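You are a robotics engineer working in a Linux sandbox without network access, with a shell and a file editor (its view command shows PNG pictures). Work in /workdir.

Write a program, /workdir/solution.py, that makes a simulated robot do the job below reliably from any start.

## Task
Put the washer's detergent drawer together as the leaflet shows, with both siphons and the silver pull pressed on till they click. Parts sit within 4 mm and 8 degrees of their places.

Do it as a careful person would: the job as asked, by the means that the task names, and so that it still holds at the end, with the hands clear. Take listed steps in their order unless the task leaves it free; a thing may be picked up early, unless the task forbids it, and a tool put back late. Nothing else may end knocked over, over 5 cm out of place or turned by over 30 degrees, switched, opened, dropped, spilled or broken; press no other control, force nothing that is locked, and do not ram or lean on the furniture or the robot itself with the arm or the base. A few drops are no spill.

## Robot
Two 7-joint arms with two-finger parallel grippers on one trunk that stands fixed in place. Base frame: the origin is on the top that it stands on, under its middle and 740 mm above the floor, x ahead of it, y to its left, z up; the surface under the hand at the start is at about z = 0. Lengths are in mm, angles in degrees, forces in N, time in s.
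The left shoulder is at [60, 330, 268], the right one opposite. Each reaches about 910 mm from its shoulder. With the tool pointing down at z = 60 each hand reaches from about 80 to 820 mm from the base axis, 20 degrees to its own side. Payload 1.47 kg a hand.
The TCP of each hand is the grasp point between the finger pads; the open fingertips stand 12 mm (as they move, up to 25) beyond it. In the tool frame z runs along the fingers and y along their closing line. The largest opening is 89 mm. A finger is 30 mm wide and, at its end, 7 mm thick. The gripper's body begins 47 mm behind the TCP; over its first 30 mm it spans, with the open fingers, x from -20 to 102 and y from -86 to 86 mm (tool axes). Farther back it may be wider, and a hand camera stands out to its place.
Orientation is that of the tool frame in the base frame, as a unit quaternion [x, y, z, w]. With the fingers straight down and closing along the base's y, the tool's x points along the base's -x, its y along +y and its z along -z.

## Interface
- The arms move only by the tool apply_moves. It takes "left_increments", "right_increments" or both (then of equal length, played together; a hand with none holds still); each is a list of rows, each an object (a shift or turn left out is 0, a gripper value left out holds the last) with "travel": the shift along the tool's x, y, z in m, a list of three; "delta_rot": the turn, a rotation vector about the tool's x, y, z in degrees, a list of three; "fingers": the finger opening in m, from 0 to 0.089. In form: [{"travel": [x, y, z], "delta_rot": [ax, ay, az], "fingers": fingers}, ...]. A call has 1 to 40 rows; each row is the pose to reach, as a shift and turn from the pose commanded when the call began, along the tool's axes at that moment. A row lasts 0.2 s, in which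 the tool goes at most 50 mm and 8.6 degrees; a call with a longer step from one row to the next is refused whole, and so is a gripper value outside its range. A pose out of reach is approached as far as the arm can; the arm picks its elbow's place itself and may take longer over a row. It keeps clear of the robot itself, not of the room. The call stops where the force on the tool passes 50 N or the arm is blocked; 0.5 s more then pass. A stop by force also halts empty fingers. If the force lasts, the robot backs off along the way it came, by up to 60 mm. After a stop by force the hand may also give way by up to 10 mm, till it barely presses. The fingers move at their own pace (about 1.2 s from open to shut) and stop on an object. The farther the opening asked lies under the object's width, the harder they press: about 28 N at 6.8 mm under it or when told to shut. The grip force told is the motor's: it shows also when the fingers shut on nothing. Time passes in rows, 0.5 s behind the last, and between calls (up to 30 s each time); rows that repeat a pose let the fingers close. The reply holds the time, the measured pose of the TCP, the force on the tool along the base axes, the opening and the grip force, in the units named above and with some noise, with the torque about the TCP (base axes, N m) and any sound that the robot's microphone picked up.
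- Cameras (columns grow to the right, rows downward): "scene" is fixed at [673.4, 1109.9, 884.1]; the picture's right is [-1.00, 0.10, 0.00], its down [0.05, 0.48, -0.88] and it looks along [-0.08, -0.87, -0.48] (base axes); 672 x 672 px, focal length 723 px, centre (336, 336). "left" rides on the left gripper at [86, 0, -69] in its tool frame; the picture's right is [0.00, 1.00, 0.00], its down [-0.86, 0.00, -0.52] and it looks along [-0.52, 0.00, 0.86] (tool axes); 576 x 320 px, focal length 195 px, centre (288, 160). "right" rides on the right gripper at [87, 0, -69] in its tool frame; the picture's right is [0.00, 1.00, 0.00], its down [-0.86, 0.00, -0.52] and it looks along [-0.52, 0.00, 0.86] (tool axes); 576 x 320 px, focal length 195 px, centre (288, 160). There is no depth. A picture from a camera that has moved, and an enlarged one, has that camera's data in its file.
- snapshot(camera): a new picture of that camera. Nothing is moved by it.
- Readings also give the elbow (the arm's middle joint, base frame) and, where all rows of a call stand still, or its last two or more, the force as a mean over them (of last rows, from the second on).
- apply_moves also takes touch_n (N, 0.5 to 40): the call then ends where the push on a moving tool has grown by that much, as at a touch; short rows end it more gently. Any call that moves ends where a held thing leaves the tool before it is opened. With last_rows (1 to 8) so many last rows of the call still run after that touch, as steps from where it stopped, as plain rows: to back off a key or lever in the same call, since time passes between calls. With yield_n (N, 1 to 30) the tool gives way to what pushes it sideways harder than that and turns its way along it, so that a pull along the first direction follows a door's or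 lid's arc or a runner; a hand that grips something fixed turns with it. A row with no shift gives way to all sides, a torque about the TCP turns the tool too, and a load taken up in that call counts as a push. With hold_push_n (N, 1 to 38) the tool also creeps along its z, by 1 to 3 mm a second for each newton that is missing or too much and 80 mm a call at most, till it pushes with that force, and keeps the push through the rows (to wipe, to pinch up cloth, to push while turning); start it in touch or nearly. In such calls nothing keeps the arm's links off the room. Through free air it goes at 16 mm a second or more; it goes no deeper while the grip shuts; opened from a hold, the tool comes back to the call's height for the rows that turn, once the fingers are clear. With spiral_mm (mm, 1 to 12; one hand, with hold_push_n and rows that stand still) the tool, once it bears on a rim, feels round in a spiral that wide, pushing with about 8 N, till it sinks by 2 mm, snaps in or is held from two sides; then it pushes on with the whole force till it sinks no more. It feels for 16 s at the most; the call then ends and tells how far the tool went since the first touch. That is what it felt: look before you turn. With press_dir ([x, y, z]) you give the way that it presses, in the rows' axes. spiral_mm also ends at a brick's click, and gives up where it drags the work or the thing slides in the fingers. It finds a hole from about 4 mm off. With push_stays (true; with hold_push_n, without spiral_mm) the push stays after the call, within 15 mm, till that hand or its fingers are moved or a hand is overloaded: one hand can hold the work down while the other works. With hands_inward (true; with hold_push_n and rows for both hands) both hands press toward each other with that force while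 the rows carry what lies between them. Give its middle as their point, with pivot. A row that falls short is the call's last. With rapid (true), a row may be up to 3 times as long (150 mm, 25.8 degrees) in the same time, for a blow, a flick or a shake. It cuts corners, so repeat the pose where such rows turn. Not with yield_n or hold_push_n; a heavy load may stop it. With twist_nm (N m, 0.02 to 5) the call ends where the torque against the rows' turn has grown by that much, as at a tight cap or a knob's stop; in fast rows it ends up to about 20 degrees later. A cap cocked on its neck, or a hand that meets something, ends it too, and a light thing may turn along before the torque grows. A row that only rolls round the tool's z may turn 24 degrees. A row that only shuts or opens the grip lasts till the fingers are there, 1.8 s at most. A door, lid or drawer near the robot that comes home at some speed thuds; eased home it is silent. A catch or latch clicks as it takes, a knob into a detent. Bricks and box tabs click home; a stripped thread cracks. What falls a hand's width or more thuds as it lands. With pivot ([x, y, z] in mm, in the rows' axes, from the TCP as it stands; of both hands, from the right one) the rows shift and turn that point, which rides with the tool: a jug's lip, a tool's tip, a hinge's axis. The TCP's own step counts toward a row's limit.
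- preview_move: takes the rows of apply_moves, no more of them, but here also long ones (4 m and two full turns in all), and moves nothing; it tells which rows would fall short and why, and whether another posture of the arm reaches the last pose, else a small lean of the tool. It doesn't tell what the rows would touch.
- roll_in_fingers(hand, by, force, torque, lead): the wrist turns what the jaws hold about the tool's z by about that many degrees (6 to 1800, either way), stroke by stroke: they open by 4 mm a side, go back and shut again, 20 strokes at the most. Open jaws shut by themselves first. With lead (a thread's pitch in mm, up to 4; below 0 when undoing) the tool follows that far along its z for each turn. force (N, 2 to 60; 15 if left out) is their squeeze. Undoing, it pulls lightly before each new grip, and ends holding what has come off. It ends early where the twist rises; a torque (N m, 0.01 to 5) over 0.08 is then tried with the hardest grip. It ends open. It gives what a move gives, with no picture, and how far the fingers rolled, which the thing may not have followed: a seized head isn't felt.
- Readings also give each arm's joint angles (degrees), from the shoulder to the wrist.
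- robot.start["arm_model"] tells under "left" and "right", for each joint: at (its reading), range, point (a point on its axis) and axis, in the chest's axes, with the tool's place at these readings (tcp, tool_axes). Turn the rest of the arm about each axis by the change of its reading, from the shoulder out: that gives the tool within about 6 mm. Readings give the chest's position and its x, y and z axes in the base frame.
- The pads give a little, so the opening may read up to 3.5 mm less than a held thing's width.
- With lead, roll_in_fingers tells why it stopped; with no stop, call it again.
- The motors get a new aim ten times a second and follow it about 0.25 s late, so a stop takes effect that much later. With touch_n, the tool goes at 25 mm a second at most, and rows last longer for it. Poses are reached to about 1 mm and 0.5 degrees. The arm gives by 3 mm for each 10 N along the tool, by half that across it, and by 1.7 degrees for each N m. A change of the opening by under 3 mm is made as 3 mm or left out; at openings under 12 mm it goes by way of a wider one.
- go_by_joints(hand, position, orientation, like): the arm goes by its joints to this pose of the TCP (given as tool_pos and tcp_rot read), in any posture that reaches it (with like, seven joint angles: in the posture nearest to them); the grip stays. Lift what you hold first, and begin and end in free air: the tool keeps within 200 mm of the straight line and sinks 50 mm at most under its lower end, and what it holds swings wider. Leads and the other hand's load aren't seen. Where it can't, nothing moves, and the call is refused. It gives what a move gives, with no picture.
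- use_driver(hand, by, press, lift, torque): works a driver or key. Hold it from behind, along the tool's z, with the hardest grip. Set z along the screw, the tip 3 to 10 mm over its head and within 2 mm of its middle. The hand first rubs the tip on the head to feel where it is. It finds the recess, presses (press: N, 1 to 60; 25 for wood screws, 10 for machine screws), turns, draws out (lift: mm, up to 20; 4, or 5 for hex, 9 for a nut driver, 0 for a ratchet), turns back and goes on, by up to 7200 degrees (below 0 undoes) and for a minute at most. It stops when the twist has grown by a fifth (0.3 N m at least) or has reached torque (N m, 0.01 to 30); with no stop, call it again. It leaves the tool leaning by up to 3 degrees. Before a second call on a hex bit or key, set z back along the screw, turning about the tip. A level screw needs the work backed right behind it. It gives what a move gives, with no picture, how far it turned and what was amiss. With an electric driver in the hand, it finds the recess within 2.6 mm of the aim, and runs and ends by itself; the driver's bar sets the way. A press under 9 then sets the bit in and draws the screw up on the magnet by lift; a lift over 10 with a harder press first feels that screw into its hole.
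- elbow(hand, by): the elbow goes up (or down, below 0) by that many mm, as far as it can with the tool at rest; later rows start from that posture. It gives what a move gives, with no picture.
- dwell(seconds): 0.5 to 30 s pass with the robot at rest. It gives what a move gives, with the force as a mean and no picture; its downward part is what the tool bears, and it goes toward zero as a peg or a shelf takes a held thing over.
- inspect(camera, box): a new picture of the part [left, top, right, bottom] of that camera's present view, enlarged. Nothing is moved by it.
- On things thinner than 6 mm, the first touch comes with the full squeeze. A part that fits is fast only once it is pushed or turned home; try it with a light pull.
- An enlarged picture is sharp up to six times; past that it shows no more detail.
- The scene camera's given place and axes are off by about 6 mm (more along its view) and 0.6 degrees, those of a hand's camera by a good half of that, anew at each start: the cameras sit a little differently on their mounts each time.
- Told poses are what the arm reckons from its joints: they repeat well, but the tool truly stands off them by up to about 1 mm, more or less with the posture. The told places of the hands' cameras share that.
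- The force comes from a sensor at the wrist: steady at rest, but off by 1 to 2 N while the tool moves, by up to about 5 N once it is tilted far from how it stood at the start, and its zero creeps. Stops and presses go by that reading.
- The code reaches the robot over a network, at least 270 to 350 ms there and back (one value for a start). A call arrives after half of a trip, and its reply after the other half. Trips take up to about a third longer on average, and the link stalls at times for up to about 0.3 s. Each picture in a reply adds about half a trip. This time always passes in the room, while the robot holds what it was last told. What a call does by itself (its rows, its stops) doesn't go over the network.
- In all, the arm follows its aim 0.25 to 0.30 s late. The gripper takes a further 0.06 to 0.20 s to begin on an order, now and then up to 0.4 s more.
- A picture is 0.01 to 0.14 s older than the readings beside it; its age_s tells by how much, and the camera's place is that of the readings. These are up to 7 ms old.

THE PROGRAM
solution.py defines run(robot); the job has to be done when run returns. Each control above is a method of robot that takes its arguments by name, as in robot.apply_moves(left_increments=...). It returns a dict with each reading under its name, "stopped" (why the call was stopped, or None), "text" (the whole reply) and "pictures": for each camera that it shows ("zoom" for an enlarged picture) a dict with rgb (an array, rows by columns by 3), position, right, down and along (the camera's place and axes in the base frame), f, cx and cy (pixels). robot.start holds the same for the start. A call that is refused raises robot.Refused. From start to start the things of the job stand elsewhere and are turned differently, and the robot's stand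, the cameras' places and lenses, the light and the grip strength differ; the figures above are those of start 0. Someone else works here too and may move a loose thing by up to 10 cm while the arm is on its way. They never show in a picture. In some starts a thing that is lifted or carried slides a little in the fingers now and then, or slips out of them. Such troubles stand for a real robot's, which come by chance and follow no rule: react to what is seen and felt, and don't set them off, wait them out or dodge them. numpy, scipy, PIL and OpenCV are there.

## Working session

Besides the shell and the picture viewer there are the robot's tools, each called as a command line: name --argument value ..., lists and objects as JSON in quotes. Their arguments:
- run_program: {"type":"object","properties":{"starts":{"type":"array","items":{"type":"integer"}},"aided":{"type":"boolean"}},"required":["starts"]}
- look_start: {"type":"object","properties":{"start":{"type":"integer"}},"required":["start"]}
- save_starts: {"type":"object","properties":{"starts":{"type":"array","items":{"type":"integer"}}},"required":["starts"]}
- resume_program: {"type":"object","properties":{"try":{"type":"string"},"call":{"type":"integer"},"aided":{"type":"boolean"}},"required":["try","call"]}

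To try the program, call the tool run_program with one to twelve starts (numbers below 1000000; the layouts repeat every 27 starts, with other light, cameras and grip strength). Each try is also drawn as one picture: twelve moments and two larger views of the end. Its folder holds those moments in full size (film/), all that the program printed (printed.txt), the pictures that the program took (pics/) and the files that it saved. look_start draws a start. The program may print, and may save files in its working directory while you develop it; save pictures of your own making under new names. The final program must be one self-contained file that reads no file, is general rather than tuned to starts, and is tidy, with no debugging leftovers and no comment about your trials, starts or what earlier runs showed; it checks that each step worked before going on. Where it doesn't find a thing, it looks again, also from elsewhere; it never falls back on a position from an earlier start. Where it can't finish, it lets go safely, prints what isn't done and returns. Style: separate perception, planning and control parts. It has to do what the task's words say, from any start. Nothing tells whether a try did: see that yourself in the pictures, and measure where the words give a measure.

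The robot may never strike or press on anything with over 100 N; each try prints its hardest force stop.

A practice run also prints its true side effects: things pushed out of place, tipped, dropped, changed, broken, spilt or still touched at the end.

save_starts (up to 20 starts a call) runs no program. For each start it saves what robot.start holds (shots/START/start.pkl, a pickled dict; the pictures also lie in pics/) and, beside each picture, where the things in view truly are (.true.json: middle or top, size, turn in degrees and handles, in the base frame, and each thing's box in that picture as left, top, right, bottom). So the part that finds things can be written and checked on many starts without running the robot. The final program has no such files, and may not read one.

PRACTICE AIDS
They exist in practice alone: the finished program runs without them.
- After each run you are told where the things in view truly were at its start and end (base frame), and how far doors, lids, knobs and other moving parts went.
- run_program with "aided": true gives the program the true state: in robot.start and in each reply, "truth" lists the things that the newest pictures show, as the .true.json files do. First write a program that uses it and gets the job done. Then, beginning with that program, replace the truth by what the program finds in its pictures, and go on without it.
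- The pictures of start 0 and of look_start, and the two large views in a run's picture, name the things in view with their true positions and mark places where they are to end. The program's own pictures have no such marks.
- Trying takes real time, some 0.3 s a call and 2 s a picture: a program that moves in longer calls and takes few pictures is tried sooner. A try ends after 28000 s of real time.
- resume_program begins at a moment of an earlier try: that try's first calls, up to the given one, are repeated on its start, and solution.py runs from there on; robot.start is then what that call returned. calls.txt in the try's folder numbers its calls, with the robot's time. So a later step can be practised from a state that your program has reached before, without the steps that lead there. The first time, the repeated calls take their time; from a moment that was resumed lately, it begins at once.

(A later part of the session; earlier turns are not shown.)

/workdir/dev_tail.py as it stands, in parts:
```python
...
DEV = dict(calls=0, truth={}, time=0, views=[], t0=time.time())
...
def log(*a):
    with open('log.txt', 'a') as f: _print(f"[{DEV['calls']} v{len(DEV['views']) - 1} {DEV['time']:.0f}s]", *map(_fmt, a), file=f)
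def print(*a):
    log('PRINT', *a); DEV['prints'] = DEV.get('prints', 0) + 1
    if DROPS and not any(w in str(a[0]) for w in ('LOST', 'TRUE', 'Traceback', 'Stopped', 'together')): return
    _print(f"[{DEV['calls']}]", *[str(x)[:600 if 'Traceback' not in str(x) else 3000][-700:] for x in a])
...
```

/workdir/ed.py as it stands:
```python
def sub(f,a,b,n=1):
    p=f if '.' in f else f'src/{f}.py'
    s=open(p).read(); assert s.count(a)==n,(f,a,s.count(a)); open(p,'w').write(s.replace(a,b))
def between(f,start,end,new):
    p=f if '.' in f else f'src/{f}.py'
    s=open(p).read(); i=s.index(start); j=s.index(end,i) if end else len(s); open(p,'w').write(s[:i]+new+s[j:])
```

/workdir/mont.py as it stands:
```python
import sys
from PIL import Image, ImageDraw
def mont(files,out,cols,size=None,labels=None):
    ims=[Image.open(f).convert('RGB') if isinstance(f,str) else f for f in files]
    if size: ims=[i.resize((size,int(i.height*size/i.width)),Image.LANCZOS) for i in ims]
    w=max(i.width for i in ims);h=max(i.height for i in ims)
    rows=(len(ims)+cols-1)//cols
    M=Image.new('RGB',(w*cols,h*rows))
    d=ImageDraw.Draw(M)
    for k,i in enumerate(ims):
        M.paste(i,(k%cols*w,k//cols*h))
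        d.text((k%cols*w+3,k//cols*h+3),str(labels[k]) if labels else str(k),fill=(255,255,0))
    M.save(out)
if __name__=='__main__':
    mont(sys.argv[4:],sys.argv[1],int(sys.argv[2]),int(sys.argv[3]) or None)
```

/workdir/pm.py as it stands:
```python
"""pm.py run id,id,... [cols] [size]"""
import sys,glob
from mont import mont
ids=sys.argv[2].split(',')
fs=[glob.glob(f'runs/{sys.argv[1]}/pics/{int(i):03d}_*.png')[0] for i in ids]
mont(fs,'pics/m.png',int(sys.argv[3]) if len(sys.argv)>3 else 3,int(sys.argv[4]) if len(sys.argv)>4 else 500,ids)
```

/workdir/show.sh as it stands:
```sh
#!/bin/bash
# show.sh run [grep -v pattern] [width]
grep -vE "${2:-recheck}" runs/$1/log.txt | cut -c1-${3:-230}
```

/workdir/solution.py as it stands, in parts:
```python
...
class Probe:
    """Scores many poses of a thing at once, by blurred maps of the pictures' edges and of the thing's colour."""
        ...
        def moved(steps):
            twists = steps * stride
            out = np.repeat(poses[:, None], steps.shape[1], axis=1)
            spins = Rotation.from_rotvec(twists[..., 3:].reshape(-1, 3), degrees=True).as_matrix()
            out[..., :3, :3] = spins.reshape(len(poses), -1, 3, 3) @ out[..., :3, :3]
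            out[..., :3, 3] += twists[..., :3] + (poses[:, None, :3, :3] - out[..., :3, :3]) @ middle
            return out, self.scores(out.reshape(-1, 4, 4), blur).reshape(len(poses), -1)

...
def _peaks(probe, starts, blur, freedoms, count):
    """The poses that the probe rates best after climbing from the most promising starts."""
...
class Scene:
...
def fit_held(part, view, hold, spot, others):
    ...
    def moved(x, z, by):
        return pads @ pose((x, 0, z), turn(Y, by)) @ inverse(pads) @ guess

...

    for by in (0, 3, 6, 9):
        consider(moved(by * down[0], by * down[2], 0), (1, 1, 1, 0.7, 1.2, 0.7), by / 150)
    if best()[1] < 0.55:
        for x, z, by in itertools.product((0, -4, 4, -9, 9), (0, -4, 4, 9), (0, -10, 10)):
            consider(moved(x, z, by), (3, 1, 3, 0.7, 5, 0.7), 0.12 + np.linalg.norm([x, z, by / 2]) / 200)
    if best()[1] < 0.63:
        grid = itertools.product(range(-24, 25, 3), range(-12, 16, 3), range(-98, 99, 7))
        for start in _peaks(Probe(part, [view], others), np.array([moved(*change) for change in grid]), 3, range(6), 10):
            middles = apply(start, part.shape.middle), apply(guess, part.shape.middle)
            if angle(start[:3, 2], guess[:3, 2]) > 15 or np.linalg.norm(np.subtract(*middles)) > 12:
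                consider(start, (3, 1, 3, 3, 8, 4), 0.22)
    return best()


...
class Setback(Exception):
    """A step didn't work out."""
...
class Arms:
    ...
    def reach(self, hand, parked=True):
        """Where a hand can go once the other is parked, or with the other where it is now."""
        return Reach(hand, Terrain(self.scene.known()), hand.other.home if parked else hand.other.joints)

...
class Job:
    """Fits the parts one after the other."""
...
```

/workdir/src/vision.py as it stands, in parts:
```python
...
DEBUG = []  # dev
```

```bash
cd /workdir && export OMP_NUM_THREADS=1 OPENBLAS_NUM_THREADS=1 && cat > /tmp/e3.py <<'EOF'
exec(open('ed.py').read())
sub('scene','''        for start in _peaks(Probe(part, [view], others), np.array([moved(*change) for change in grid]), 3, range(6), 10):
''','''        starts = np.array([moved(*change) for change in grid])
        for start in _peaks(Probe(part, [view], others), starts, 3, range(6), 10):
''')
EOF
python /tmp/e3.py; python build.py dev - && cat >> solution.py <<'EOF'
_take = Job.take
def _tk(s, part, transfer):
    _take(s, part, transfer)
    if part.name not in DEV.setdefault('sd', set()):
        DEV['sd'].add(part.name); transfer.reach.hand.grip.mishaps = 3; raise Setback('dev set down')
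Job.take = _tk
EOF
```

```text
2628 lines
```

run_program --starts '[3,14]' --aided true

```text
start 3: the program ran to its end; ended at 587 s after 294 calls; force stops 0; side effects: none; picture: runs/029_start3/film.png
truly, at the start (base frame, mm): detergent drawer shell middle [520.0, 23.0, 20.0], turned 78.0 degrees; teal flap middle [605.0, -170.0, 35.0], turned 90.0 degrees; dark sieve middle [605.0, -270.0, 35.0], turned 90.0 degrees; orange flap middle [605.0, 243.0, 35.0], turned 94.0 degrees; gel cup middle [435.0, 231.0, 32.0], turned 94.0 degrees; slotted cover middle [438.0, 332.0, 27.0], turned 94.0 degrees; release catch middle [632.0, 250.0, 32.0], turned 108.0 degrees; drawer front panel middle [487.0, -194.0, 43.0], turned 92.0 degrees; blue siphon middle [556.0, 296.0, 18.0], turned -99.0 degrees; pink siphon middle [513.0, 307.0, 20.0], turned 114.0 degrees; silver drawer pull middle [557.0, -239.0, 19.0], turned 97.0 degrees; detergent drawer leaflet middle [209.0, -71.0, 133.0], turned 92.0 degrees; insert board middle [516.0, 287.0, 11.0], turned 94.0 degrees; panel board middle [530.0, -220.0, 11.0], turned 90.0 degrees
truly, at the end (base frame, mm): detergent drawer shell middle [521.0, 21.0, 20.0], turned 78.0 degrees; teal flap middle [605.0, -170.0, 35.0], turned 90.0 degrees; dark sieve middle [605.0, -270.0, 35.0], turned 90.0 degrees; orange flap middle [605.0, 243.0, 35.0], turned 94.0 degrees; gel cup middle [435.0, 231.0, 32.0], turned 94.0 degrees; slotted cover middle [438.0, 332.0, 27.0], turned 94.0 degrees; release catch middle [632.0, 250.0, 32.0], turned 108.0 degrees; drawer front panel middle [487.0, -194.0, 43.0], turned 92.0 degrees; blue siphon middle [527.0, 31.0, 14.0], turned -146.0 degrees; pink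 siphon middle [479.0, 91.0, 32.0], turned -41.0 degrees; silver drawer pull middle [557.0, -239.0, 19.0], turned 97.0 degrees; insert board middle [516.0, 287.0, 11.0], turned 94.0 degrees
[81] The pink siphon: dev set down.
[133] The pink siphon: the swing was stopped (left hand): the held thing left the tool; the commanded pose is now the measured one.
[213] The blue siphon: dev set down.
[217] The blue siphon: the swing was stopped (left hand): the held thing left the tool; the commanded pose is now the measured one.
[229] The blue siphon: it can't be taken hold of.
[239] The blue siphon: it can't be taken hold of.
[264] The blue siphon: it can't be taken hold of.
[273] The blue siphon: it can't be taken hold of.
[284] The blue siphon: it can't be taken hold of.
[293] The blue siphon: it can't be taken hold of.
[293] Stopped: the blue siphon won't go in.
[294] Not fitted: blue siphon, release catch, orange flap, teal flap, dark sieve, slotted cover, gel cup, front panel, silver pull.
[294] TRUE worst 344.3 mm slotted cover, 87 deg; off: ['blue siphon', 'release catch', 'orange flap', 'teal flap', 'dark sieve', 'slotted cover', 'gel cup', 'front panel', 'silver pull'] real 675s

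start 14: the program ran to its end; ended at 2212 s after 1182 calls; force stops 0; side effects: none; picture: runs/029_start14/film.png
truly, at the start (base frame, mm): detergent drawer shell middle [537.0, 95.0, 20.0], turned 89.0 degrees; teal flap middle [620.0, -118.0, 35.0], turned 93.0 degrees; dark sieve middle [626.0, -218.0, 35.0], turned 93.0 degrees; orange flap middle [615.0, 295.0, 35.0], turned 90.0 degrees; gel cup middle [445.0, 295.0, 32.0], turned 90.0 degrees; slotted cover middle [415.0, 388.0, 24.0], turned -118.0 degrees; release catch middle [502.0, 302.0, 32.0], turned 139.0 degrees; drawer front panel middle [563.0, -114.0, 43.0], turned -70.0 degrees; blue siphon middle [650.0, 234.0, 15.0], turned -97.0 degrees; pink siphon middle [561.0, 269.0, 20.0], turned -56.0 degrees; silver drawer pull middle [565.0, -267.0, 19.0], turned 44.0 degrees; detergent drawer leaflet middle [230.0, 2.0, 133.0], turned 73.0 degrees; insert board middle [530.0, 345.0, 11.0], turned 90.0 degrees; panel board middle [548.0, -172.0, 11.0], turned 93.0 degrees
truly, at the end (base frame, mm): detergent drawer shell middle [541.0, 94.0, 20.0], turned 89.0 degrees; teal flap middle [538.0, 44.0, 31.0], turned 89.0 degrees; dark sieve middle [470.0, 45.0, 31.0], turned 89.0 degrees; orange flap middle [568.0, 153.0, 31.0], turned 89.0 degrees; gel cup middle [599.0, 43.0, 28.0], turned 88.0 degrees; slotted cover middle [600.0, 102.0, 44.0], turned -91.0 degrees; release catch middle [517.0, 104.0, 28.0], turned 89.0 degrees; drawer front panel middle [660.0, 91.0, 36.0], turned 89.0 degrees; blue siphon middle [463.0, 105.0, 32.0], turned 104.0 degrees; pink siphon middle [487.0, 155.0, 32.0], turned 31.0 degrees; silver drawer pull middle [669.0, 91.0, 60.0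], turned 89.0 degrees; insert board middle [530.0, 345.0, 11.0], turned 90.0 degrees
[88] The pink siphon: it is no longer there.
[119] The pink siphon: dev set down.
[222] The blue siphon: dev set down.
[322] The release catch: dev set down.
[403] The orange flap: dev set down.
[519] The teal flap: dev set down.
[629] The dark sieve: dev set down.
[747] The slotted cover: dev set down.
[830] The gel cup: dev set down.
[931] The front panel: dev set down.
[1053] The silver pull: dev set down.
[1181] The drawer is put together.
[1181] TRUE worst 1.4 mm silver pull, 1 deg; off: [] real 2545s
```

```bash
cd /workdir && ./show.sh 029_start3 | tail -42; ls runs/029_start3/pics | grep png | tail -30 | tr '\n' ' '
```

```text
[188 v65 384s] touch 2.08 [-0.1 0.6 0.6]
[189 v65 386s] press 1.98 [-0.2 1.1 3.9]
[190 v65 387s] press 1.88 [-0.9 2.7 9.2]
[191 v65 389s] SOUND heard snap
[191 v65 389s] press 0.68 [-2.1 3.3 11.9]
[193 v66 391s] follow shell 0.86 [-0.16 -0.27 0.04 -0.01 0. 0.07] |T d=[-1. -0.1 -0. ] tilt 0/0 dyaw 0.2
[194 v67 391s] glance pink siphon 0.78 [ 0.21 -0.16 -0.2 -0.44 -0.12 0.01] |T d=[-0.7 -0.2 -0.2] tilt 0/0 dyaw -0.8
[194 v67 391s] CHECK pink siphon True [0.18 -0.20 0.45]
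[194 v67 391s] CHECKPOINT blue siphon real 451s
[201 v70 403s] find blue siphon 38 0.82 [2.66 2.66 2.66 2.66] |T d=[-0.1 0.3 -0.1] tilt 87/87 dyaw 5.8
[203 v72 403s] plan left to seat cost 10.4 grip 2.7 w21 pick tilt 34 camup False open 37 c1.3 | place tilt 52 open 37 drop 4 c3.3
[208 v73 415s] in view 90.00
[208 v73 415s] confirm blue siphon 0.84 [-0.05 -0.77 -0.13 0.17 -0.01 -0.15] |T d=[-0.1 -0.5 -0.2] tilt 87/87 dyaw 5.7
[209 v73 418s] settled 1 [0.04 0.17 0.61]
[210 v73 421s] down [ 0.04 -0.25 0.23 -0.03 0.13 0.2 ]
[211 v73 422s] shut 20.70 [-0.4 0.3 0.7]
[213 v74 424s] held 0.81 20.70 [-0.04 -0.06 0.28 -0.28 -0.34 -0.37] |T d=[-0.5 -0.6 0.4] tilt 87/87 dyaw 6.0
[213 v74 424s] PRINT The blue siphon: dev set down.
[217 v74 432s] STOPPED go_by_joints stopped (left hand): the held thing left the tool; the commanded pose is now the measured one
[217 v74 432s] SOUND heard thud
[217 v74 432s] PRINT The blue siphon: the swing was stopped (left hand): the held thing left the tool; the commanded pose is now the measured one.
[227 v77 444s] find blue siphon 38 0.76 [2.05 2.05 2.05 2.05] |T d=[-0.1 0.1 0.8] tilt 86/87 dyaw -0.5
[229 v79 444s] PRINT The blue siphon: it can't be taken hold of.
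[237 v82 464s] find blue siphon 38 0.81 [2.35 2.35 2.35 2.34] |T d=[-0.2 -0.6 0.6] tilt 86/87 dyaw 0.2
[239 v84 464s] PRINT The blue siphon: it can't be taken hold of.
[245 v87 477s] find blue siphon 38 0.80 [2.16 2.15 2.15 2.15] |T d=[ 0.1 -0.4 -0. ] tilt 86/87 dyaw -1.1
[251 v90 492s] in view 48.50
[251 v90 492s] confirm blue siphon 0.82 [-0.14 -0.15 -0.14 -0.01 -0. -0.19] |T d=[ 0. -0.5 -0.2] tilt 86/87 dyaw -1.3
[252 v90 497s] DRAG [-1.63 -7.83 0. ] [-0.65 -0.22 -1.58 -0.06 -0.57 -0.05] [0. 0.5 0.6]
[253 v90 499s] dragged [ 1.05 8.08 -1.28 -0.05 -0.46 -0.05] [-1.3 2.5 6. ]
[262 v93 511s] find blue siphon 38 0.80 [2.29 2.28 2.28 2.28] |T d=[-0.3 -0.4 0.5] tilt 88/87 dyaw -1.0
[264 v95 511s] PRINT The blue siphon: it can't be taken hold of.
[271 v98 531s] find blue siphon 38 0.75 [2.13 2.12 2.12 2.12] |T d=[-0.6 -0.2 0.3] tilt 86/87 dyaw -2.9
[273 v100 531s] PRINT The blue siphon: it can't be taken hold of.
[282 v103 555s] find blue siphon 38 0.81 [2.19 2.19 2.19 2.19] |T d=[-0.5 0. -0. ] tilt 87/87 dyaw -0.7
[284 v105 555s] PRINT The blue siphon: it can't be taken hold of.
[291 v108 574s] find blue siphon 38 0.80 [2.33 2.33 2.32 2.32] |T d=[-0.7 -0.2 0.6] tilt 86/87 dyaw -0.3
[293 v110 574s] PRINT The blue siphon: it can't be taken hold of.
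[293 v110 574s] PRINT Stopped: the blue siphon won't go in.
[294 v110 586s] PRINT Not fitted: blue siphon, release catch, orange flap, teal flap, dark sieve, slotted cover, gel cup, front panel, silver pull.
[294 v110 586s] PRINT TRUE worst 344.3 mm slotted cover, 87 deg; off: [blue siphon release catch orange flap teal flap dark sieve slotted cover gel cup front panel silver pull] real 675s
[294 v110 586s] END real 675s
269_zoom.png 272_zoom.png 273_left.png 275_right.png 277_zoom.png 279_zoom.png 281_zoom.png 282_left.png 283_right.png 287_zoom.png 295_zoom.png 297_zoom.png 299_zoom.png 300_left.png 301_right.png 304_zoom.png 307_zoom.png 309_zoom.png 310_left.png 311_right.png 313_zoom.png 318_zoom.png 321_zoom.png 322_left.png 323_right.png 325_zoom.png 328_zoom.png 330_zoom.png 331_left.png 333_right.png 
```

```bash
cd /workdir && python pm.py 029_start3 277,279,281,287,295,297,299,300,330 3 600
```

```text
(no output)
```

View /workdir/pics/m.png

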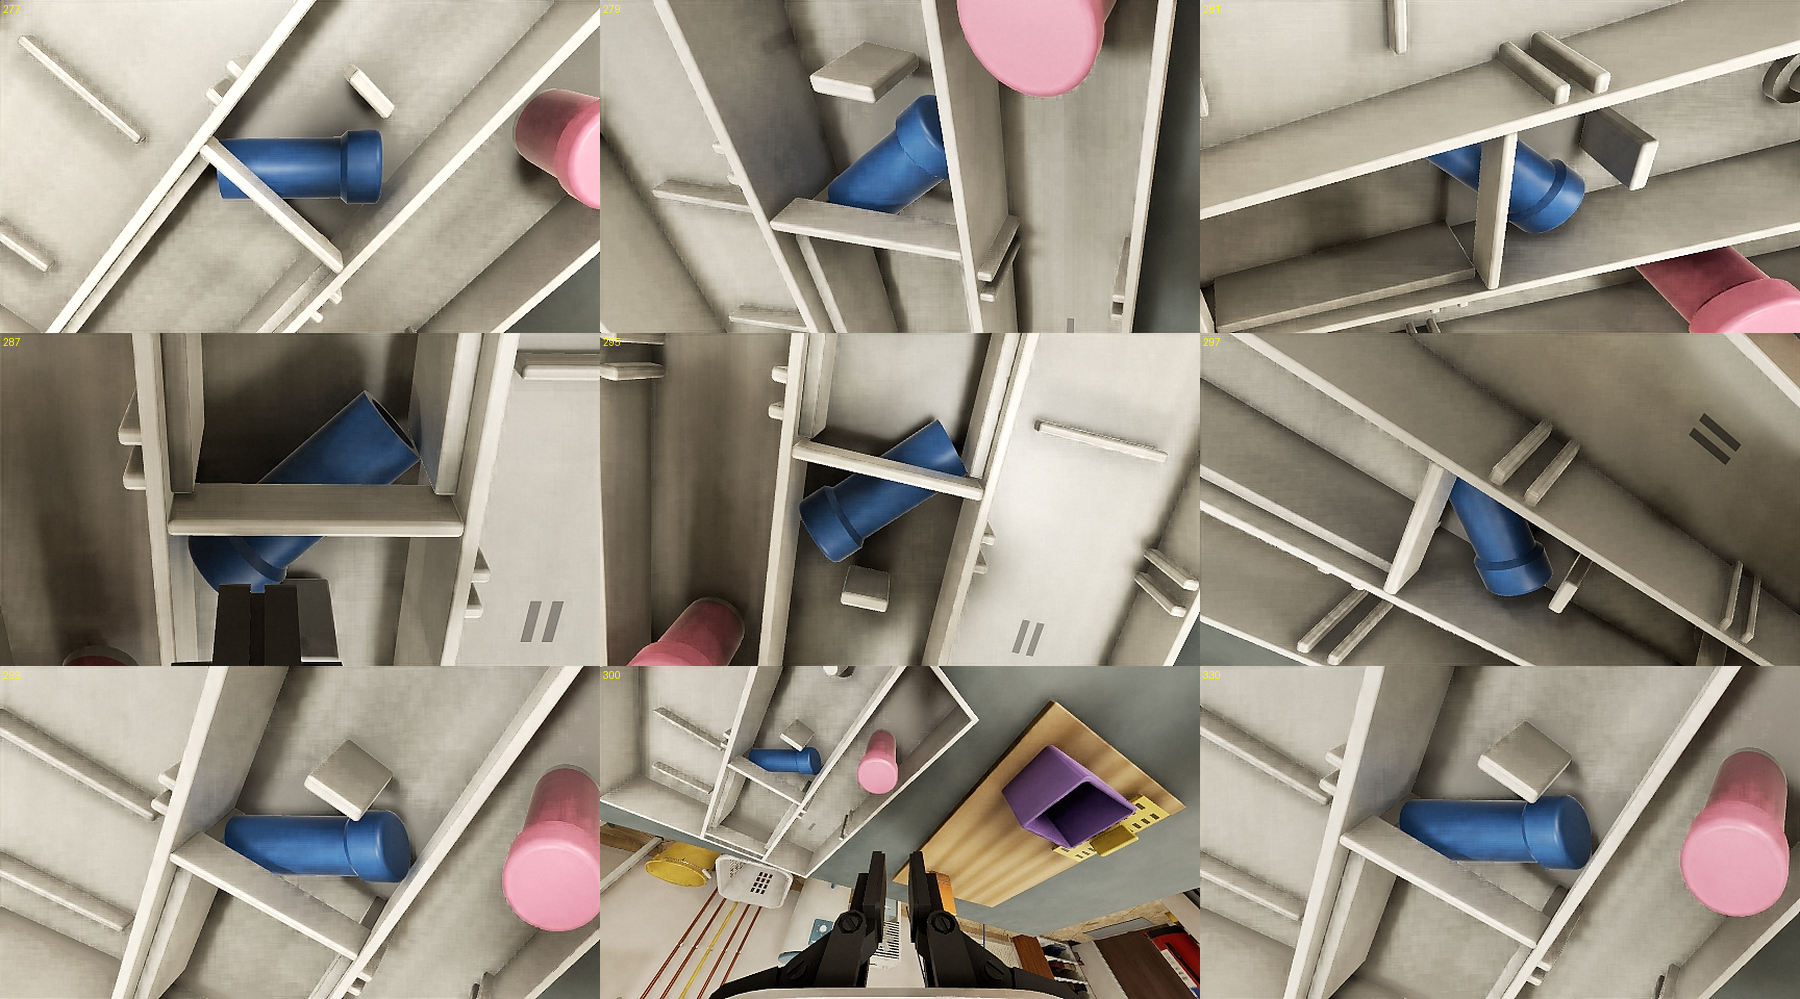

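```bash
cd /workdir && export OMP_NUM_THREADS=1 OPENBLAS_NUM_THREADS=1 && rm -rf src_ctx11a && cp -r src src_ctx11a && python build.py final && awk 'length>120{print FILENAME": "FNR": "length}' solution.py; grep -c "log(\|DEBUG\|truth" solution.py
```

```text
2473 lines
2
```

run_program --starts '[1009,1010,1011,1012,1013,1014,1015,1016,1017,1018]'

```text
start 1009: the program ran to its end; ended at 1074 s after 546 calls; force stops 0; side effects: none; picture: runs/030_start1009/film.png
truly, at the start (base frame, mm): detergent drawer shell middle [542.0, 44.0, 20.0], turned 102.0 degrees; teal flap middle [614.0, -167.0, 35.0], turned 96.0 degrees; dark sieve middle [625.0, -267.0, 35.0], turned 96.0 degrees; orange flap middle [615.0, 245.0, 35.0], turned 90.0 degrees; gel cup middle [470.0, 208.0, 32.0], turned -166.0 degrees; slotted cover middle [417.0, 339.0, 25.0], turned 119.0 degrees; release catch middle [686.0, 304.0, 7.0], turned 93.0 degrees; drawer front panel middle [447.0, -236.0, 43.0], turned 96.0 degrees; blue siphon middle [554.0, 308.0, 18.0], turned -15.0 degrees; pink siphon middle [606.0, 317.0, 20.0], turned -149.0 degrees; silver drawer pull middle [525.0, -295.0, 19.0], turned -55.0 degrees; detergent drawer leaflet middle [221.0, -77.0, 133.0], turned 93.0 degrees; panel board middle [545.0, -225.0, 11.0], turned 96.0 degrees; insert board middle [530.0, 295.0, 11.0], turned 90.0 degrees
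truly, at the end (base frame, mm): detergent drawer shell middle [542.0, 43.0, 20.0], turned 102.0 degrees; teal flap middle [551.0, -6.0, 31.0], turned 102.0 degrees; dark sieve middle [484.0, -20.0, 31.0], turned 102.0 degrees; orange flap middle [554.0, 107.0, 31.0], turned 102.0 degrees; gel cup middle [610.0, 6.0, 28.0], turned 102.0 degrees; slotted cover middle [596.0, 65.0, 44.0], turned -78.0 degrees; release catch middle [516.0, 47.0, 28.0], turned 102.0 degrees; drawer front panel middle [658.0, 68.0, 36.0], turned 102.0 degrees; blue siphon middle [464.0, 36.0, 32.0], turned -139.0 degrees; pink siphon middle [476.0, 90.0, 32.0], turned 59.0 degrees; silver drawer pull middle [667.0, 70.0, 60.0], turned 102.0 degrees
The slotted cover: the lift was stopped in row 6 (left hand): the held thing left the tool; the commanded pose is now the measured one.
The drawer is put together.

start 1010: the program ran to its end; ended at 1200 s after 679 calls; force stops 0; side effects: none; picture: runs/030_start1010/film.png
truly, at the start (base frame, mm): detergent drawer shell middle [519.0, -75.0, 20.0], turned 88.0 degrees; teal flap middle [621.0, -268.0, 35.0], turned 94.0 degrees; dark sieve middle [627.0, -368.0, 35.0], turned 94.0 degrees; orange flap middle [615.0, 145.0, 35.0], turned 90.0 degrees; gel cup middle [514.0, 116.0, 32.0], turned 0.0 degrees; slotted cover middle [473.0, 240.0, 27.0], turned -84.0 degrees; release catch middle [560.0, 201.0, 32.0], turned -11.0 degrees; drawer front panel middle [450.0, -329.0, 43.0], turned 94.0 degrees; blue siphon middle [498.0, 174.0, 18.0], turned 41.0 degrees; pink siphon middle [450.0, 171.0, 20.0], turned -52.0 degrees; silver drawer pull middle [521.0, -241.0, 19.0], turned 114.0 degrees; detergent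 drawer leaflet middle [219.0, 23.0, 133.0], turned 82.0 degrees; panel board middle [549.0, -323.0, 11.0], turned 94.0 degrees; insert board middle [530.0, 195.0, 11.0], turned 90.0 degrees
truly, at the end (base frame, mm): detergent drawer shell middle [521.0, -76.0, 20.0], turned 88.0 degrees; teal flap middle [517.0, -126.0, 31.0], turned 88.0 degrees; dark sieve middle [449.0, -124.0, 31.0], turned -92.0 degrees; orange flap middle [549.0, -17.0, 31.0], turned -92.0 degrees; gel cup middle [578.0, -129.0, 28.0], turned 88.0 degrees; slotted cover middle [580.0, -69.0, 44.0], turned -92.0 degrees; release catch middle [497.0, -65.0, 28.0], turned 88.0 degrees; drawer front panel middle [640.0, -81.0, 36.0], turned 88.0 degrees; blue siphon middle [443.0, -63.0, 32.0], turned -82.0 degrees; pink siphon middle [468.0, -14.0, 32.0], turned 78.0 degrees; silver drawer pull middle [649.0, -81.0, 60.0], turned 88.0 degrees
The orange flap: the lift was stopped in row 6 (left hand): the held thing left the tool; the commanded pose is now the measured one.
The orange flap: the swing was stopped (left hand): the held thing left the tool; the commanded pose is now the measured one.
The dark sieve: the lift was stopped in row 6 (right hand): the held thing left the tool; the commanded pose is now the measured one.
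The slotted cover: it doesn't find its way in.
The slotted cover: the swing was stopped (left hand): the held thing left the tool; the commanded pose is now the measured one.
The drawer is put together.

start 1011: the program ran to its end; ended at 988 s after 535 calls; force stops 0; side effects: none; picture: runs/030_start1011/film.png
truly, at the start (base frame, mm): detergent drawer shell middle [526.0, 29.0, 20.0], turned 101.0 degrees; teal flap middle [614.0, -149.0, 35.0], turned 92.0 degrees; dark sieve middle [618.0, -249.0, 35.0], turned 92.0 degrees; orange flap middle [609.0, 230.0, 35.0], turned 88.0 degrees; gel cup middle [477.0, 222.0, 32.0], turned -32.0 degrees; slotted cover middle [456.0, 305.0, 25.0], turned 86.0 degrees; release catch middle [643.0, 246.0, 32.0], turned -31.0 degrees; drawer front panel middle [426.0, -208.0, 43.0], turned -86.0 degrees; blue siphon middle [574.0, 266.0, 18.0], turned -19.0 degrees; pink siphon middle [622.0, 317.0, 20.0], turned -15.0 degrees; silver drawer pull middle [538.0, -230.0, 19.0], turned 167.0 degrees; panel board middle [541.0, -202.0, 11.0], turned 92.0 degrees; insert board middle [527.0, 284.0, 11.0], turned 88.0 degrees; detergent drawer leaflet middle [215.0, -20.0, 133.0], turned 95.0 degrees
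truly, at the end (base frame, mm): detergent drawer shell middle [530.0, 28.0, 20.0], turned 101.0 degrees; teal flap middle [538.0, -21.0, 31.0], turned 101.0 degrees; dark sieve middle [471.0, -33.0, 31.0], turned 101.0 degrees; orange flap middle [543.0, 91.0, 31.0], turned 101.0 degrees; gel cup middle [596.0, -10.0, 28.0], turned -79.0 degrees; slotted cover middle [586.0, 49.0, 44.0], turned 100.0 degrees; release catch middle [504.0, 33.0, 28.0], turned -79.0 degrees; drawer front panel middle [647.0, 50.0, 36.0], turned 101.0 degrees; blue siphon middle [452.0, 24.0, 32.0], turned 47.0 degrees; pink siphon middle [465.0, 77.0, 32.0], turned 35.0 degrees; silver drawer pull middle [657.0, 52.0, 60.0], turned 101.0 degrees
The silver pull: the swing was stopped (right hand): the held thing left the tool; the commanded pose is now the measured one.
The drawer is put together.

start 1012: the program ran to its end; ended at 973 s after 509 calls; force stops 0; side effects: none; picture: runs/030_start1012/film.png
truly, at the start (base frame, mm): detergent drawer shell middle [499.0, -35.0, 20.0], turned 90.0 degrees; teal flap middle [610.0, -209.0, 35.0], turned 99.0 degrees; dark sieve middle [626.0, -308.0, 35.0], turned 99.0 degrees; orange flap middle [615.0, 195.0, 35.0], turned 90.0 degrees; gel cup middle [449.0, 219.0, 32.0], turned 144.0 degrees; slotted cover middle [455.0, 295.0, 27.0], turned 90.0 degrees; release catch middle [545.0, 108.0, 7.0], turned 30.0 degrees; drawer front panel middle [542.0, -372.0, 43.0], turned -52.0 degrees; blue siphon middle [608.0, 301.0, 18.0], turned 129.0 degrees; pink siphon middle [579.0, 234.0, 20.0], turned -43.0 degrees; silver drawer pull middle [504.0, -212.0, 19.0], turned 100.0 degrees; detergent drawer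 leaflet middle [235.0, -108.0, 133.0], turned 85.0 degrees; insert board middle [530.0, 245.0, 11.0], turned 90.0 degrees; panel board middle [544.0, -270.0, 11.0], turned 99.0 degrees
truly, at the end (base frame, mm): detergent drawer shell middle [498.0, -35.0, 20.0], turned 91.0 degrees; teal flap middle [497.0, -85.0, 31.0], turned 91.0 degrees; dark sieve middle [429.0, -86.0, 31.0], turned 91.0 degrees; orange flap middle [522.0, 26.0, 31.0], turned 91.0 degrees; gel cup middle [558.0, -83.0, 28.0], turned 91.0 degrees; slotted cover middle [556.0, -24.0, 44.0], turned 91.0 degrees; release catch middle [473.0, -25.0, 28.0], turned 91.0 degrees; drawer front panel middle [617.0, -34.0, 36.0], turned 91.0 degrees; blue siphon middle [420.0, -26.0, 32.0], turned 57.0 degrees; pink siphon middle [442.0, 24.0, 32.0], turned -110.0 degrees; silver drawer pull middle [627.0, -34.0, 60.0], turned 91.0 degrees
The drawer is put together.

start 1013: the program ran to its end; ended at 980 s after 557 calls; force stops 0; side effects: none; picture: runs/030_start1013/film.png
truly, at the start (base frame, mm): detergent drawer shell middle [537.0, 95.0, 20.0], turned 89.0 degrees; teal flap middle [620.0, -118.0, 35.0], turned 93.0 degrees; dark sieve middle [626.0, -218.0, 35.0], turned 93.0 degrees; orange flap middle [615.0, 295.0, 35.0], turned 90.0 degrees; gel cup middle [445.0, 295.0, 32.0], turned 90.0 degrees; slotted cover middle [415.0, 388.0, 24.0], turned -118.0 degrees; release catch middle [502.0, 302.0, 32.0], turned 139.0 degrees; drawer front panel middle [563.0, -114.0, 43.0], turned -70.0 degrees; blue siphon middle [650.0, 234.0, 15.0], turned -97.0 degrees; pink siphon middle [561.0, 269.0, 20.0], turned -56.0 degrees; silver drawer pull middle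 [565.0, -267.0, 19.0], turned 44.0 degrees; insert board middle [530.0, 345.0, 11.0], turned 90.0 degrees; panel board middle [548.0, -172.0, 11.0], turned 93.0 degrees; detergent drawer leaflet middle [230.0, 2.0, 133.0], turned 73.0 degrees
truly, at the end (base frame, mm): detergent drawer shell middle [537.0, 96.0, 20.0], turned 89.0 degrees; teal flap middle [534.0, 46.0, 31.0], turned 89.0 degrees; dark sieve middle [466.0, 48.0, 31.0], turned 89.0 degrees; orange flap middle [564.0, 155.0, 31.0], turned 89.0 degrees; gel cup middle [595.0, 45.0, 28.0], turned 88.0 degrees; slotted cover middle [596.0, 105.0, 44.0], turned -91.0 degrees; release catch middle [512.0, 107.0, 28.0], turned -91.0 degrees; drawer front panel middle [656.0, 93.0, 36.0], turned 89.0 degrees; blue siphon middle [460.0, 107.0, 32.0], turned -92.0 degrees; pink siphon middle [484.0, 157.0, 32.0], turned -116.0 degrees; silver drawer pull middle [666.0, 93.0, 60.0], turned 89.0 degrees; insert board middle [530.0, 345.0, 11.0], turned 90.0 degrees
The pink siphon: it is no longer there.
The dark sieve: the approach was stopped in row 12 (right hand): the held thing left the tool; the commanded pose is now the measured one.
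The drawer is put together.

start 1014: the program ran to its end; ended at 1041 s after 551 calls; force stops 0; side effects: none; picture: runs/030_start1014/film.png
truly, at the start (base frame, mm): detergent drawer shell middle [534.0, -72.0, 20.0], turned 81.0 degrees; teal flap middle [626.0, -253.0, 35.0], turned 90.0 degrees; dark sieve middle [625.0, -353.0, 35.0], turned 90.0 degrees; orange flap middle [614.0, 142.0, 35.0], turned 91.0 degrees; gel cup middle [446.0, 122.0, 32.0], turned 67.0 degrees; slotted cover middle [453.0, 240.0, 27.0], turned 91.0 degrees; release catch middle [513.0, 149.0, 32.0], turned -100.0 degrees; drawer front panel middle [452.0, -302.0, 43.0], turned 90.0 degrees; blue siphon middle [659.0, 146.0, 17.0], turned -50.0 degrees; pink siphon middle [634.0, 225.0, 20.0], turned -18.0 degrees; silver drawer pull middle [537.0, -407.0, 19.0], turned -88.0 degrees; insert board middle [528.0, 191.0, 11.0], turned 91.0 degrees; detergent drawer leaflet middle [224.0, -16.0, 133.0], turned 76.0 degrees; panel board middle [550.0, -303.0, 11.0], turned 90.0 degrees
truly, at the end (base frame, mm): detergent drawer shell middle [538.0, -72.0, 20.0], turned 81.0 degrees; teal flap middle [528.0, -120.0, 31.0], turned 80.0 degrees; dark sieve middle [461.0, -110.0, 31.0], turned 80.0 degrees; orange flap middle [572.0, -16.0, 31.0], turned 81.0 degrees; gel cup middle [587.0, -130.0, 28.0], turned -99.0 degrees; slotted cover middle [596.0, -72.0, 44.0], turned 81.0 degrees; release catch middle [515.0, -58.0, 28.0], turned -99.0 degrees; drawer front panel middle [655.0, -92.0, 36.0], turned 81.0 degrees; blue siphon middle [462.0, -50.0, 32.0], turned -88.0 degrees; pink siphon middle [493.0, -4.0, 32.0], turned -119.0 degrees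; silver drawer pull middle [664.0, -93.0, 60.0], turned 81.0 degrees; panel board middle [550.0, -303.0, 11.0], turned 90.0 degrees
The slotted cover: the swing was stopped (left hand): the held thing left the tool; the commanded pose is now the measured one.
The drawer is put together.

start 1015: the program ran to its end; ended at 958 s after 503 calls; force stops 0; side effects: none; picture: runs/030_start1015/film.png
truly, at the start (base frame, mm): detergent drawer shell middle [529.0, 21.0, 20.0], turned -102.0 degrees; teal flap middle [574.0, -214.0, 35.0], turned 83.0 degrees; dark sieve middle [561.0, -313.0, 35.0], turned 83.0 degrees; orange flap middle [565.0, 195.0, 35.0], turned 90.0 degrees; gel cup middle [395.0, 195.0, 32.0], turned 90.0 degrees; slotted cover middle [405.0, 295.0, 27.0], turned 90.0 degrees; release catch middle [649.0, 257.0, 7.0], turned -126.0 degrees; drawer front panel middle [451.0, -338.0, 43.0], turned 24.0 degrees; blue siphon middle [557.0, 246.0, 18.0], turned -150.0 degrees; pink siphon middle [492.0, 270.0, 20.0], turned -138.0 degrees; silver drawer pull middle [523.0, -205.0, 19.0], turned -124.0 degrees; detergent drawer leaflet middle [185.0, -36.0, 133.0], turned 94.0 degrees; insert board middle [480.0, 245.0, 11.0], turned 90.0 degrees; panel board middle [493.0, -254.0, 11.0], turned 83.0 degrees
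truly, at the end (base frame, mm): detergent drawer shell middle [533.0, 19.0, 20.0], turned -102.0 degrees; teal flap middle [545.0, 67.0, 31.0], turned 78.0 degrees; dark sieve middle [612.0, 53.0, 31.0], turned 78.0 degrees; orange flap middle [496.0, -35.0, 31.0], turned 78.0 degrees; gel cup middle [486.0, 80.0, 28.0], turned 78.0 degrees; slotted cover middle [474.0, 21.0, 44.0], turned 78.0 degrees; release catch middle [555.0, 4.0, 28.0], turned -102.0 degrees; drawer front panel middle [417.0, 43.0, 36.0], turned -102.0 degrees; blue siphon middle [607.0, -7.0, 32.0], turned 90.0 degrees; pink siphon middle [574.0, -51.0, 32.0], turned 87.0 degrees; silver drawer pull middle [408.0, 45.0, 60.0], turned -102.0 degrees; panel board middle [491.0, -254.0, 11.0], turned 83.0 degrees
The drawer is put together.

start 1016: the program ran to its end; ended at 1002 s after 538 calls; force stops 0; side effects: none; picture: runs/030_start1016/film.png
truly, at the start (base frame, mm): detergent drawer shell middle [512.0, 27.0, 20.0], turned 94.0 degrees; teal flap middle [555.0, -170.0, 35.0], turned 90.0 degrees; dark sieve middle [555.0, -270.0, 35.0], turned 90.0 degrees; orange flap middle [566.0, 241.0, 35.0], turned 90.0 degrees; gel cup middle [455.0, 216.0, 32.0], turned 62.0 degrees; slotted cover middle [491.0, 319.0, 19.0], turned -4.0 degrees; release catch middle [541.0, 314.0, 32.0], turned -77.0 degrees; drawer front panel middle [423.0, -261.0, 43.0], turned 88.0 degrees; blue siphon middle [597.0, 266.0, 18.0], turned 73.0 degrees; pink siphon middle [612.0, 354.0, 18.0], turned -89.0 degrees; silver drawer pull middle [637.0, -227.0, 10.0], turned 72.0 degrees; insert board middle [481.0, 291.0, 11.0], turned 90.0 degrees; panel board middle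 [480.0, -220.0, 11.0], turned 90.0 degrees; detergent drawer leaflet middle [173.0, -46.0, 133.0], turned 92.0 degrees
truly, at the end (base frame, mm): detergent drawer shell middle [515.0, 28.0, 20.0], turned 95.0 degrees; teal flap middle [517.0, -23.0, 31.0], turned 95.0 degrees; dark sieve middle [449.0, -27.0, 31.0], turned 95.0 degrees; orange flap middle [535.0, 90.0, 31.0], turned 94.0 degrees; gel cup middle [577.0, -16.0, 28.0], turned -85.0 degrees; slotted cover middle [572.0, 43.0, 44.0], turned -86.0 degrees; release catch middle [489.0, 36.0, 28.0], turned -86.0 degrees; drawer front panel middle [633.0, 37.0, 36.0], turned 95.0 degrees; blue siphon middle [436.0, 31.0, 32.0], turned 174.0 degrees; pink siphon middle [455.0, 83.0, 32.0], turned -101.0 degrees; silver drawer pull middle [643.0, 38.0, 60.0], turned 95.0 degrees; panel board middle [480.0, -220.0, 11.0], turned 90.0 degrees; detergent drawer leaflet middle [173.0, -46.0, 133.0], turned 92.0 degrees; insert board middle [481.0, 291.0, 11.0], turned 90.0 degrees
The drawer is put together.

start 1017: the program ran to its end; ended at 914 s after 510 calls; force stops 0; side effects: none; picture: runs/030_start1017/film.png
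truly, at the start (base frame, mm): detergent drawer shell middle [532.0, -78.0, 20.0], turned 96.0 degrees; teal flap middle [606.0, -259.0, 35.0], turned 90.0 degrees; dark sieve middle [605.0, -359.0, 35.0], turned 90.0 degrees; orange flap middle [615.0, 145.0, 35.0], turned 90.0 degrees; gel cup middle [453.0, 117.0, 32.0], turned -87.0 degrees; slotted cover middle [447.0, 226.0, 27.0], turned -114.0 degrees; release catch middle [545.0, 256.0, 32.0], turned 68.0 degrees; drawer front panel middle [431.0, -308.0, 43.0], turned 90.0 degrees; blue siphon middle [654.0, 192.0, 17.0], turned 80.0 degrees; pink siphon middle [572.0, 176.0, 20.0], turned 169.0 degrees; silver drawer pull middle [651.0, -317.0, 19.0], turned 73.0 degrees; insert board middle [530.0, 195.0, 11.0], turned 90.0 degrees; detergent drawer leaflet middle [218.0, -17.0, 133.0], turned 81.0 degrees; panel board middle [530.0, -309.0, 11.0], turned 90.0 degrees
truly, at the end (base frame, mm): detergent drawer shell middle [532.0, -81.0, 20.0], turned 97.0 degrees; teal flap middle [537.0, -132.0, 31.0], turned 97.0 degrees; dark sieve middle [469.0, -140.0, 31.0], turned 97.0 degrees; orange flap middle [550.0, -19.0, 31.0], turned 97.0 degrees; gel cup middle [596.0, -124.0, 28.0], turned 97.0 degrees; slotted cover middle [589.0, -65.0, 44.0], turned -83.0 degrees; release catch middle [506.0, -75.0, 28.0], turned 97.0 degrees; drawer front panel middle [650.0, -67.0, 36.0], turned 97.0 degrees; blue siphon middle [454.0, -81.0, 32.0], turned 87.0 degrees; pink siphon middle [470.0, -28.0, 32.0], turned -147.0 degrees; silver drawer pull middle [660.0, -66.0, 60.0], turned 97.0 degrees; panel board middle [531.0, -309.0, 11.0], turned 90.0 degrees; detergent drawer leaflet middle [218.0, -17.0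, 133.0], turned 81.0 degrees
The drawer is put together.

start 1018: the program ran to its end; ended at 972 s after 528 calls; force stops 0; side effects: none; picture: runs/030_start1018/film.png
truly, at the start (base frame, mm): detergent drawer shell middle [569.0, 144.0, 20.0], turned 78.0 degrees; teal flap middle [602.0, -65.0, 35.0], turned 90.0 degrees; dark sieve middle [601.0, -165.0, 35.0], turned 90.0 degrees; orange flap middle [596.0, 344.0, 35.0], turned 88.0 degrees; gel cup middle [441.0, 335.0, 32.0], turned 122.0 degrees; slotted cover middle [432.0, 437.0, 27.0], turned 60.0 degrees; release catch middle [610.0, 426.0, 32.0], turned -125.0 degrees; drawer front panel middle [428.0, -114.0, 43.0], turned 90.0 degrees; blue siphon middle [516.0, 391.0, 18.0], turned 32.0 degrees; pink siphon middle [557.0, 331.0, 20.0], turned 117.0 degrees; silver drawer pull middle [682.0, -56.0, 16.0], turned -102.0 degrees; panel board middle [527.0, -115.0, 11.0], turned 90.0 degrees; insert board middle [514.0, 397.0, 11.0], turned 88.0 degrees; detergent drawer leaflet middle [205.0, 40.0, 133.0], turned 85.0 degrees
truly, at the end (base frame, mm): detergent drawer shell middle [569.0, 144.0, 20.0], turned 79.0 degrees; teal flap middle [557.0, 96.0, 31.0], turned 79.0 degrees; dark sieve middle [491.0, 109.0, 31.0], turned -101.0 degrees; orange flap middle [604.0, 198.0, 31.0], turned 79.0 degrees; gel cup middle [616.0, 83.0, 28.0], turned -101.0 degrees; slotted cover middle [628.0, 143.0, 44.0], turned 79.0 degrees; release catch middle [546.0, 158.0, 28.0], turned -102.0 degrees; drawer front panel middle [686.0, 121.0, 36.0], turned 79.0 degrees; blue siphon middle [494.0, 169.0, 32.0], turned 29.0 degrees; pink siphon middle [526.0, 214.0, 32.0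], turned 63.0 degrees; silver drawer pull middle [695.0, 119.0, 60.0], turned 79.0 degrees; insert board middle [514.0, 397.0, 11.0], turned 88.0 degrees
The drawer is put together.
```

```bash
cd /workdir && cat > ver30.py <<'EOF'
import numpy as np
# shell, teal, sieve, orange, cup, cover, catch, panel, blue, pink, pull : x y z yaw
D={
1009:"542 43 20 102;551 -6 31 102;484 -20 31 102;554 107 31 102;610 6 28 102;596 65 44 -78;516 47 28 102;658 68 36 102;464 36 32 0;476 90 32 0;667 70 60 102",
1010:"521 -76 20 88;517 -126 31 88;449 -124 31 -92;549 -17 31 -92;578 -129 28 88;580 -69 44 -92;497 -65 28 88;640 -81 36 88;443 -63 32 0;468 -14 32 0;649 -81 60 88",
1011:"530 28 20 101;538 -21 31 101;471 -33 31 101;543 91 31 101;596 -10 28 -79;586 49 44 100;504 33 28 -79;647 50 36 101;452 24 32 0;465 77 32 0;657 52 60 101",
1012:"498 -35 20 91;497 -85 31 91;429 -86 31 91;522 26 31 91;558 -83 28 91;556 -24 44 91;473 -25 28 91;617 -34 36 91;420 -26 32 0;442 24 32 0;627 -34 60 91",
1013:"537 96 20 89;534 46 31 89;466 48 31 89;564 155 31 89;595 45 28 88;596 105 44 -91;512 107 28 -91;656 93 36 89;460 107 32 0;484 157 32 0;666 93 60 89",
1014:"538 -72 20 81;528 -120 31 80;461 -110 31 80;572 -16 31 81;587 -130 28 -99;596 -72 44 81;515 -58 28 -99;655 -92 36 81;462 -50 32 0;493 -4 32 0;664 -93 60 81",
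1015:"533 19 20 -102;545 67 31 78;612 53 31 78;496 -35 31 78;486 80 28 78;474 21 44 78;555 4 28 -102;417 43 36 -102;607 -7 32 0;574 -51 32 0;408 45 60 -102",
1016:"515 28 20 95;517 -23 31 95;449 -27 31 95;535 90 31 94;577 -16 28 -85;572 43 44 -86;489 36 28 -86;633 37 36 95;436 31 32 0;455 83 32 0;643 38 60 95",
1017:"532 -81 20 97;537 -132 31 97;469 -140 31 97;550 -19 31 97;596 -124 28 97;589 -65 44 -83;506 -75 28 97;650 -67 36 97;454 -81 32 0;470 -28 32 0;660 -66 60 97",
1018:"569 144 20 79;557 96 31 79;491 109 31 -101;604 198 31 79;616 83 28 -101;628 143 44 79;546 158 28 -102;686 121 36 79;494 169 32 0;526 214 32 0;695 119 60 79"}
S=dict(teal=(-50,2,30.8),sieve=(-50,70,30.8),orange=(60,-25,30.8),cup=(-50,-58,28),cover=(10,-58,44),catch=(10,25,28),panel=(0,-118.05,36),blue=(10,78,32),pink=(60,55,32),pull=(0,-126.9,60))
for k,s in D.items():
    a=np.array([r.split() for r in s.split(';')],float); c,s_=np.cos(np.radians(a[0,3])),np.sin(np.radians(a[0,3])); R=np.array([[c,-s_,0],[s_,c,0],[0,0,1]])
    e={n:np.linalg.norm((r[:3]-a[0,:3]*(1,1,0))@R-S[n]) for n,r in zip(S,a[1:])}
    y=max(abs((r[3]-a[0,3]+90)%180-90) for n,r in zip(S,a[1:]) if n not in('blue','pink'))
    w=max(e,key=e.get); print(k,f'worst {e[w]:.1f} mm ({w}), turn {y:.0f} deg')
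EOF
python ver30.py; ls runs/030_start1010/film
```

```text
1009 worst 1.1 mm (pull), turn 0 deg
1010 worst 1.3 mm (panel), turn 0 deg
1011 worst 2.4 mm (pull), turn 1 deg
1012 worst 2.4 mm (pull), turn 0 deg
1013 worst 2.3 mm (pull), turn 1 deg
1014 worst 1.6 mm (panel), turn 1 deg
1015 worst 1.0 mm (pull), turn 0 deg
1016 worst 1.9 mm (pull), turn 1 deg
1017 worst 2.1 mm (pull), turn 0 deg
1018 worst 1.6 mm (pull), turn 1 deg
00_0s.png
01_36s.png
02_93s.png
03_162s.png
04_230s.png
05_317s.png
06_394s.png
07_541s.png
08_743s.png
09_917s.png
10_1073s.png
11_1200s.png
```

View /workdir/runs/030_start1010/film.png

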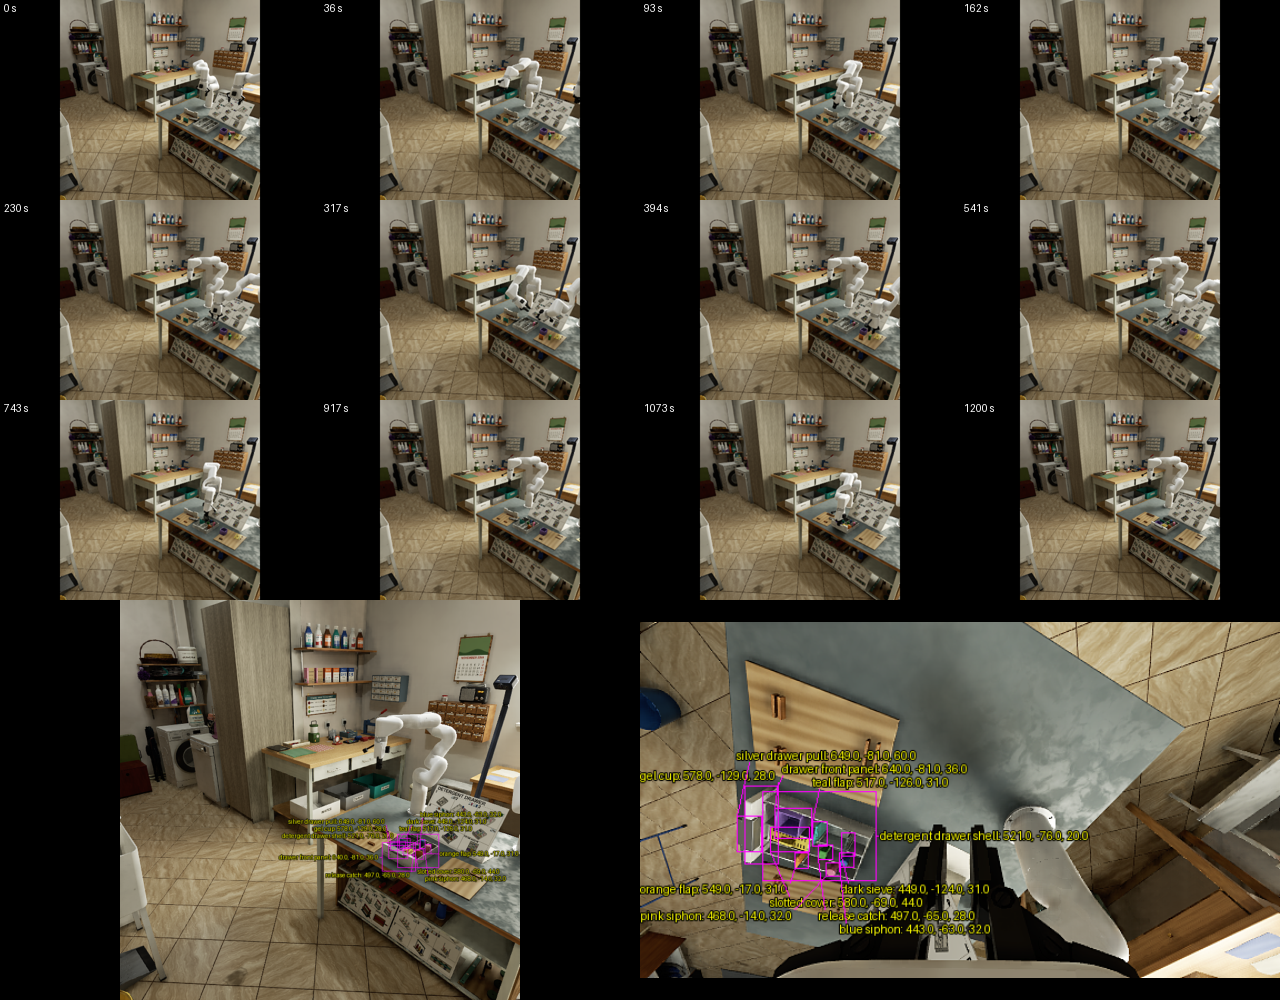

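```bash
cd /workdir && cat > endpics.py <<'EOF'
import sys,glob
from mont import mont
rs=sorted(glob.glob(f'runs/{sys.argv[1]}_start*'))
fs=[sorted(glob.glob(r+'/pics/*.png'),key=lambda f:int(f.split('/')[-1].split('_')[0]))[int(sys.argv[2])] for r in rs]
mont(fs,'pics/m.png',3,640,[r.split('start')[1] for r in rs])
EOF
python endpics.py 030 -3
```

```text
(no output)
```

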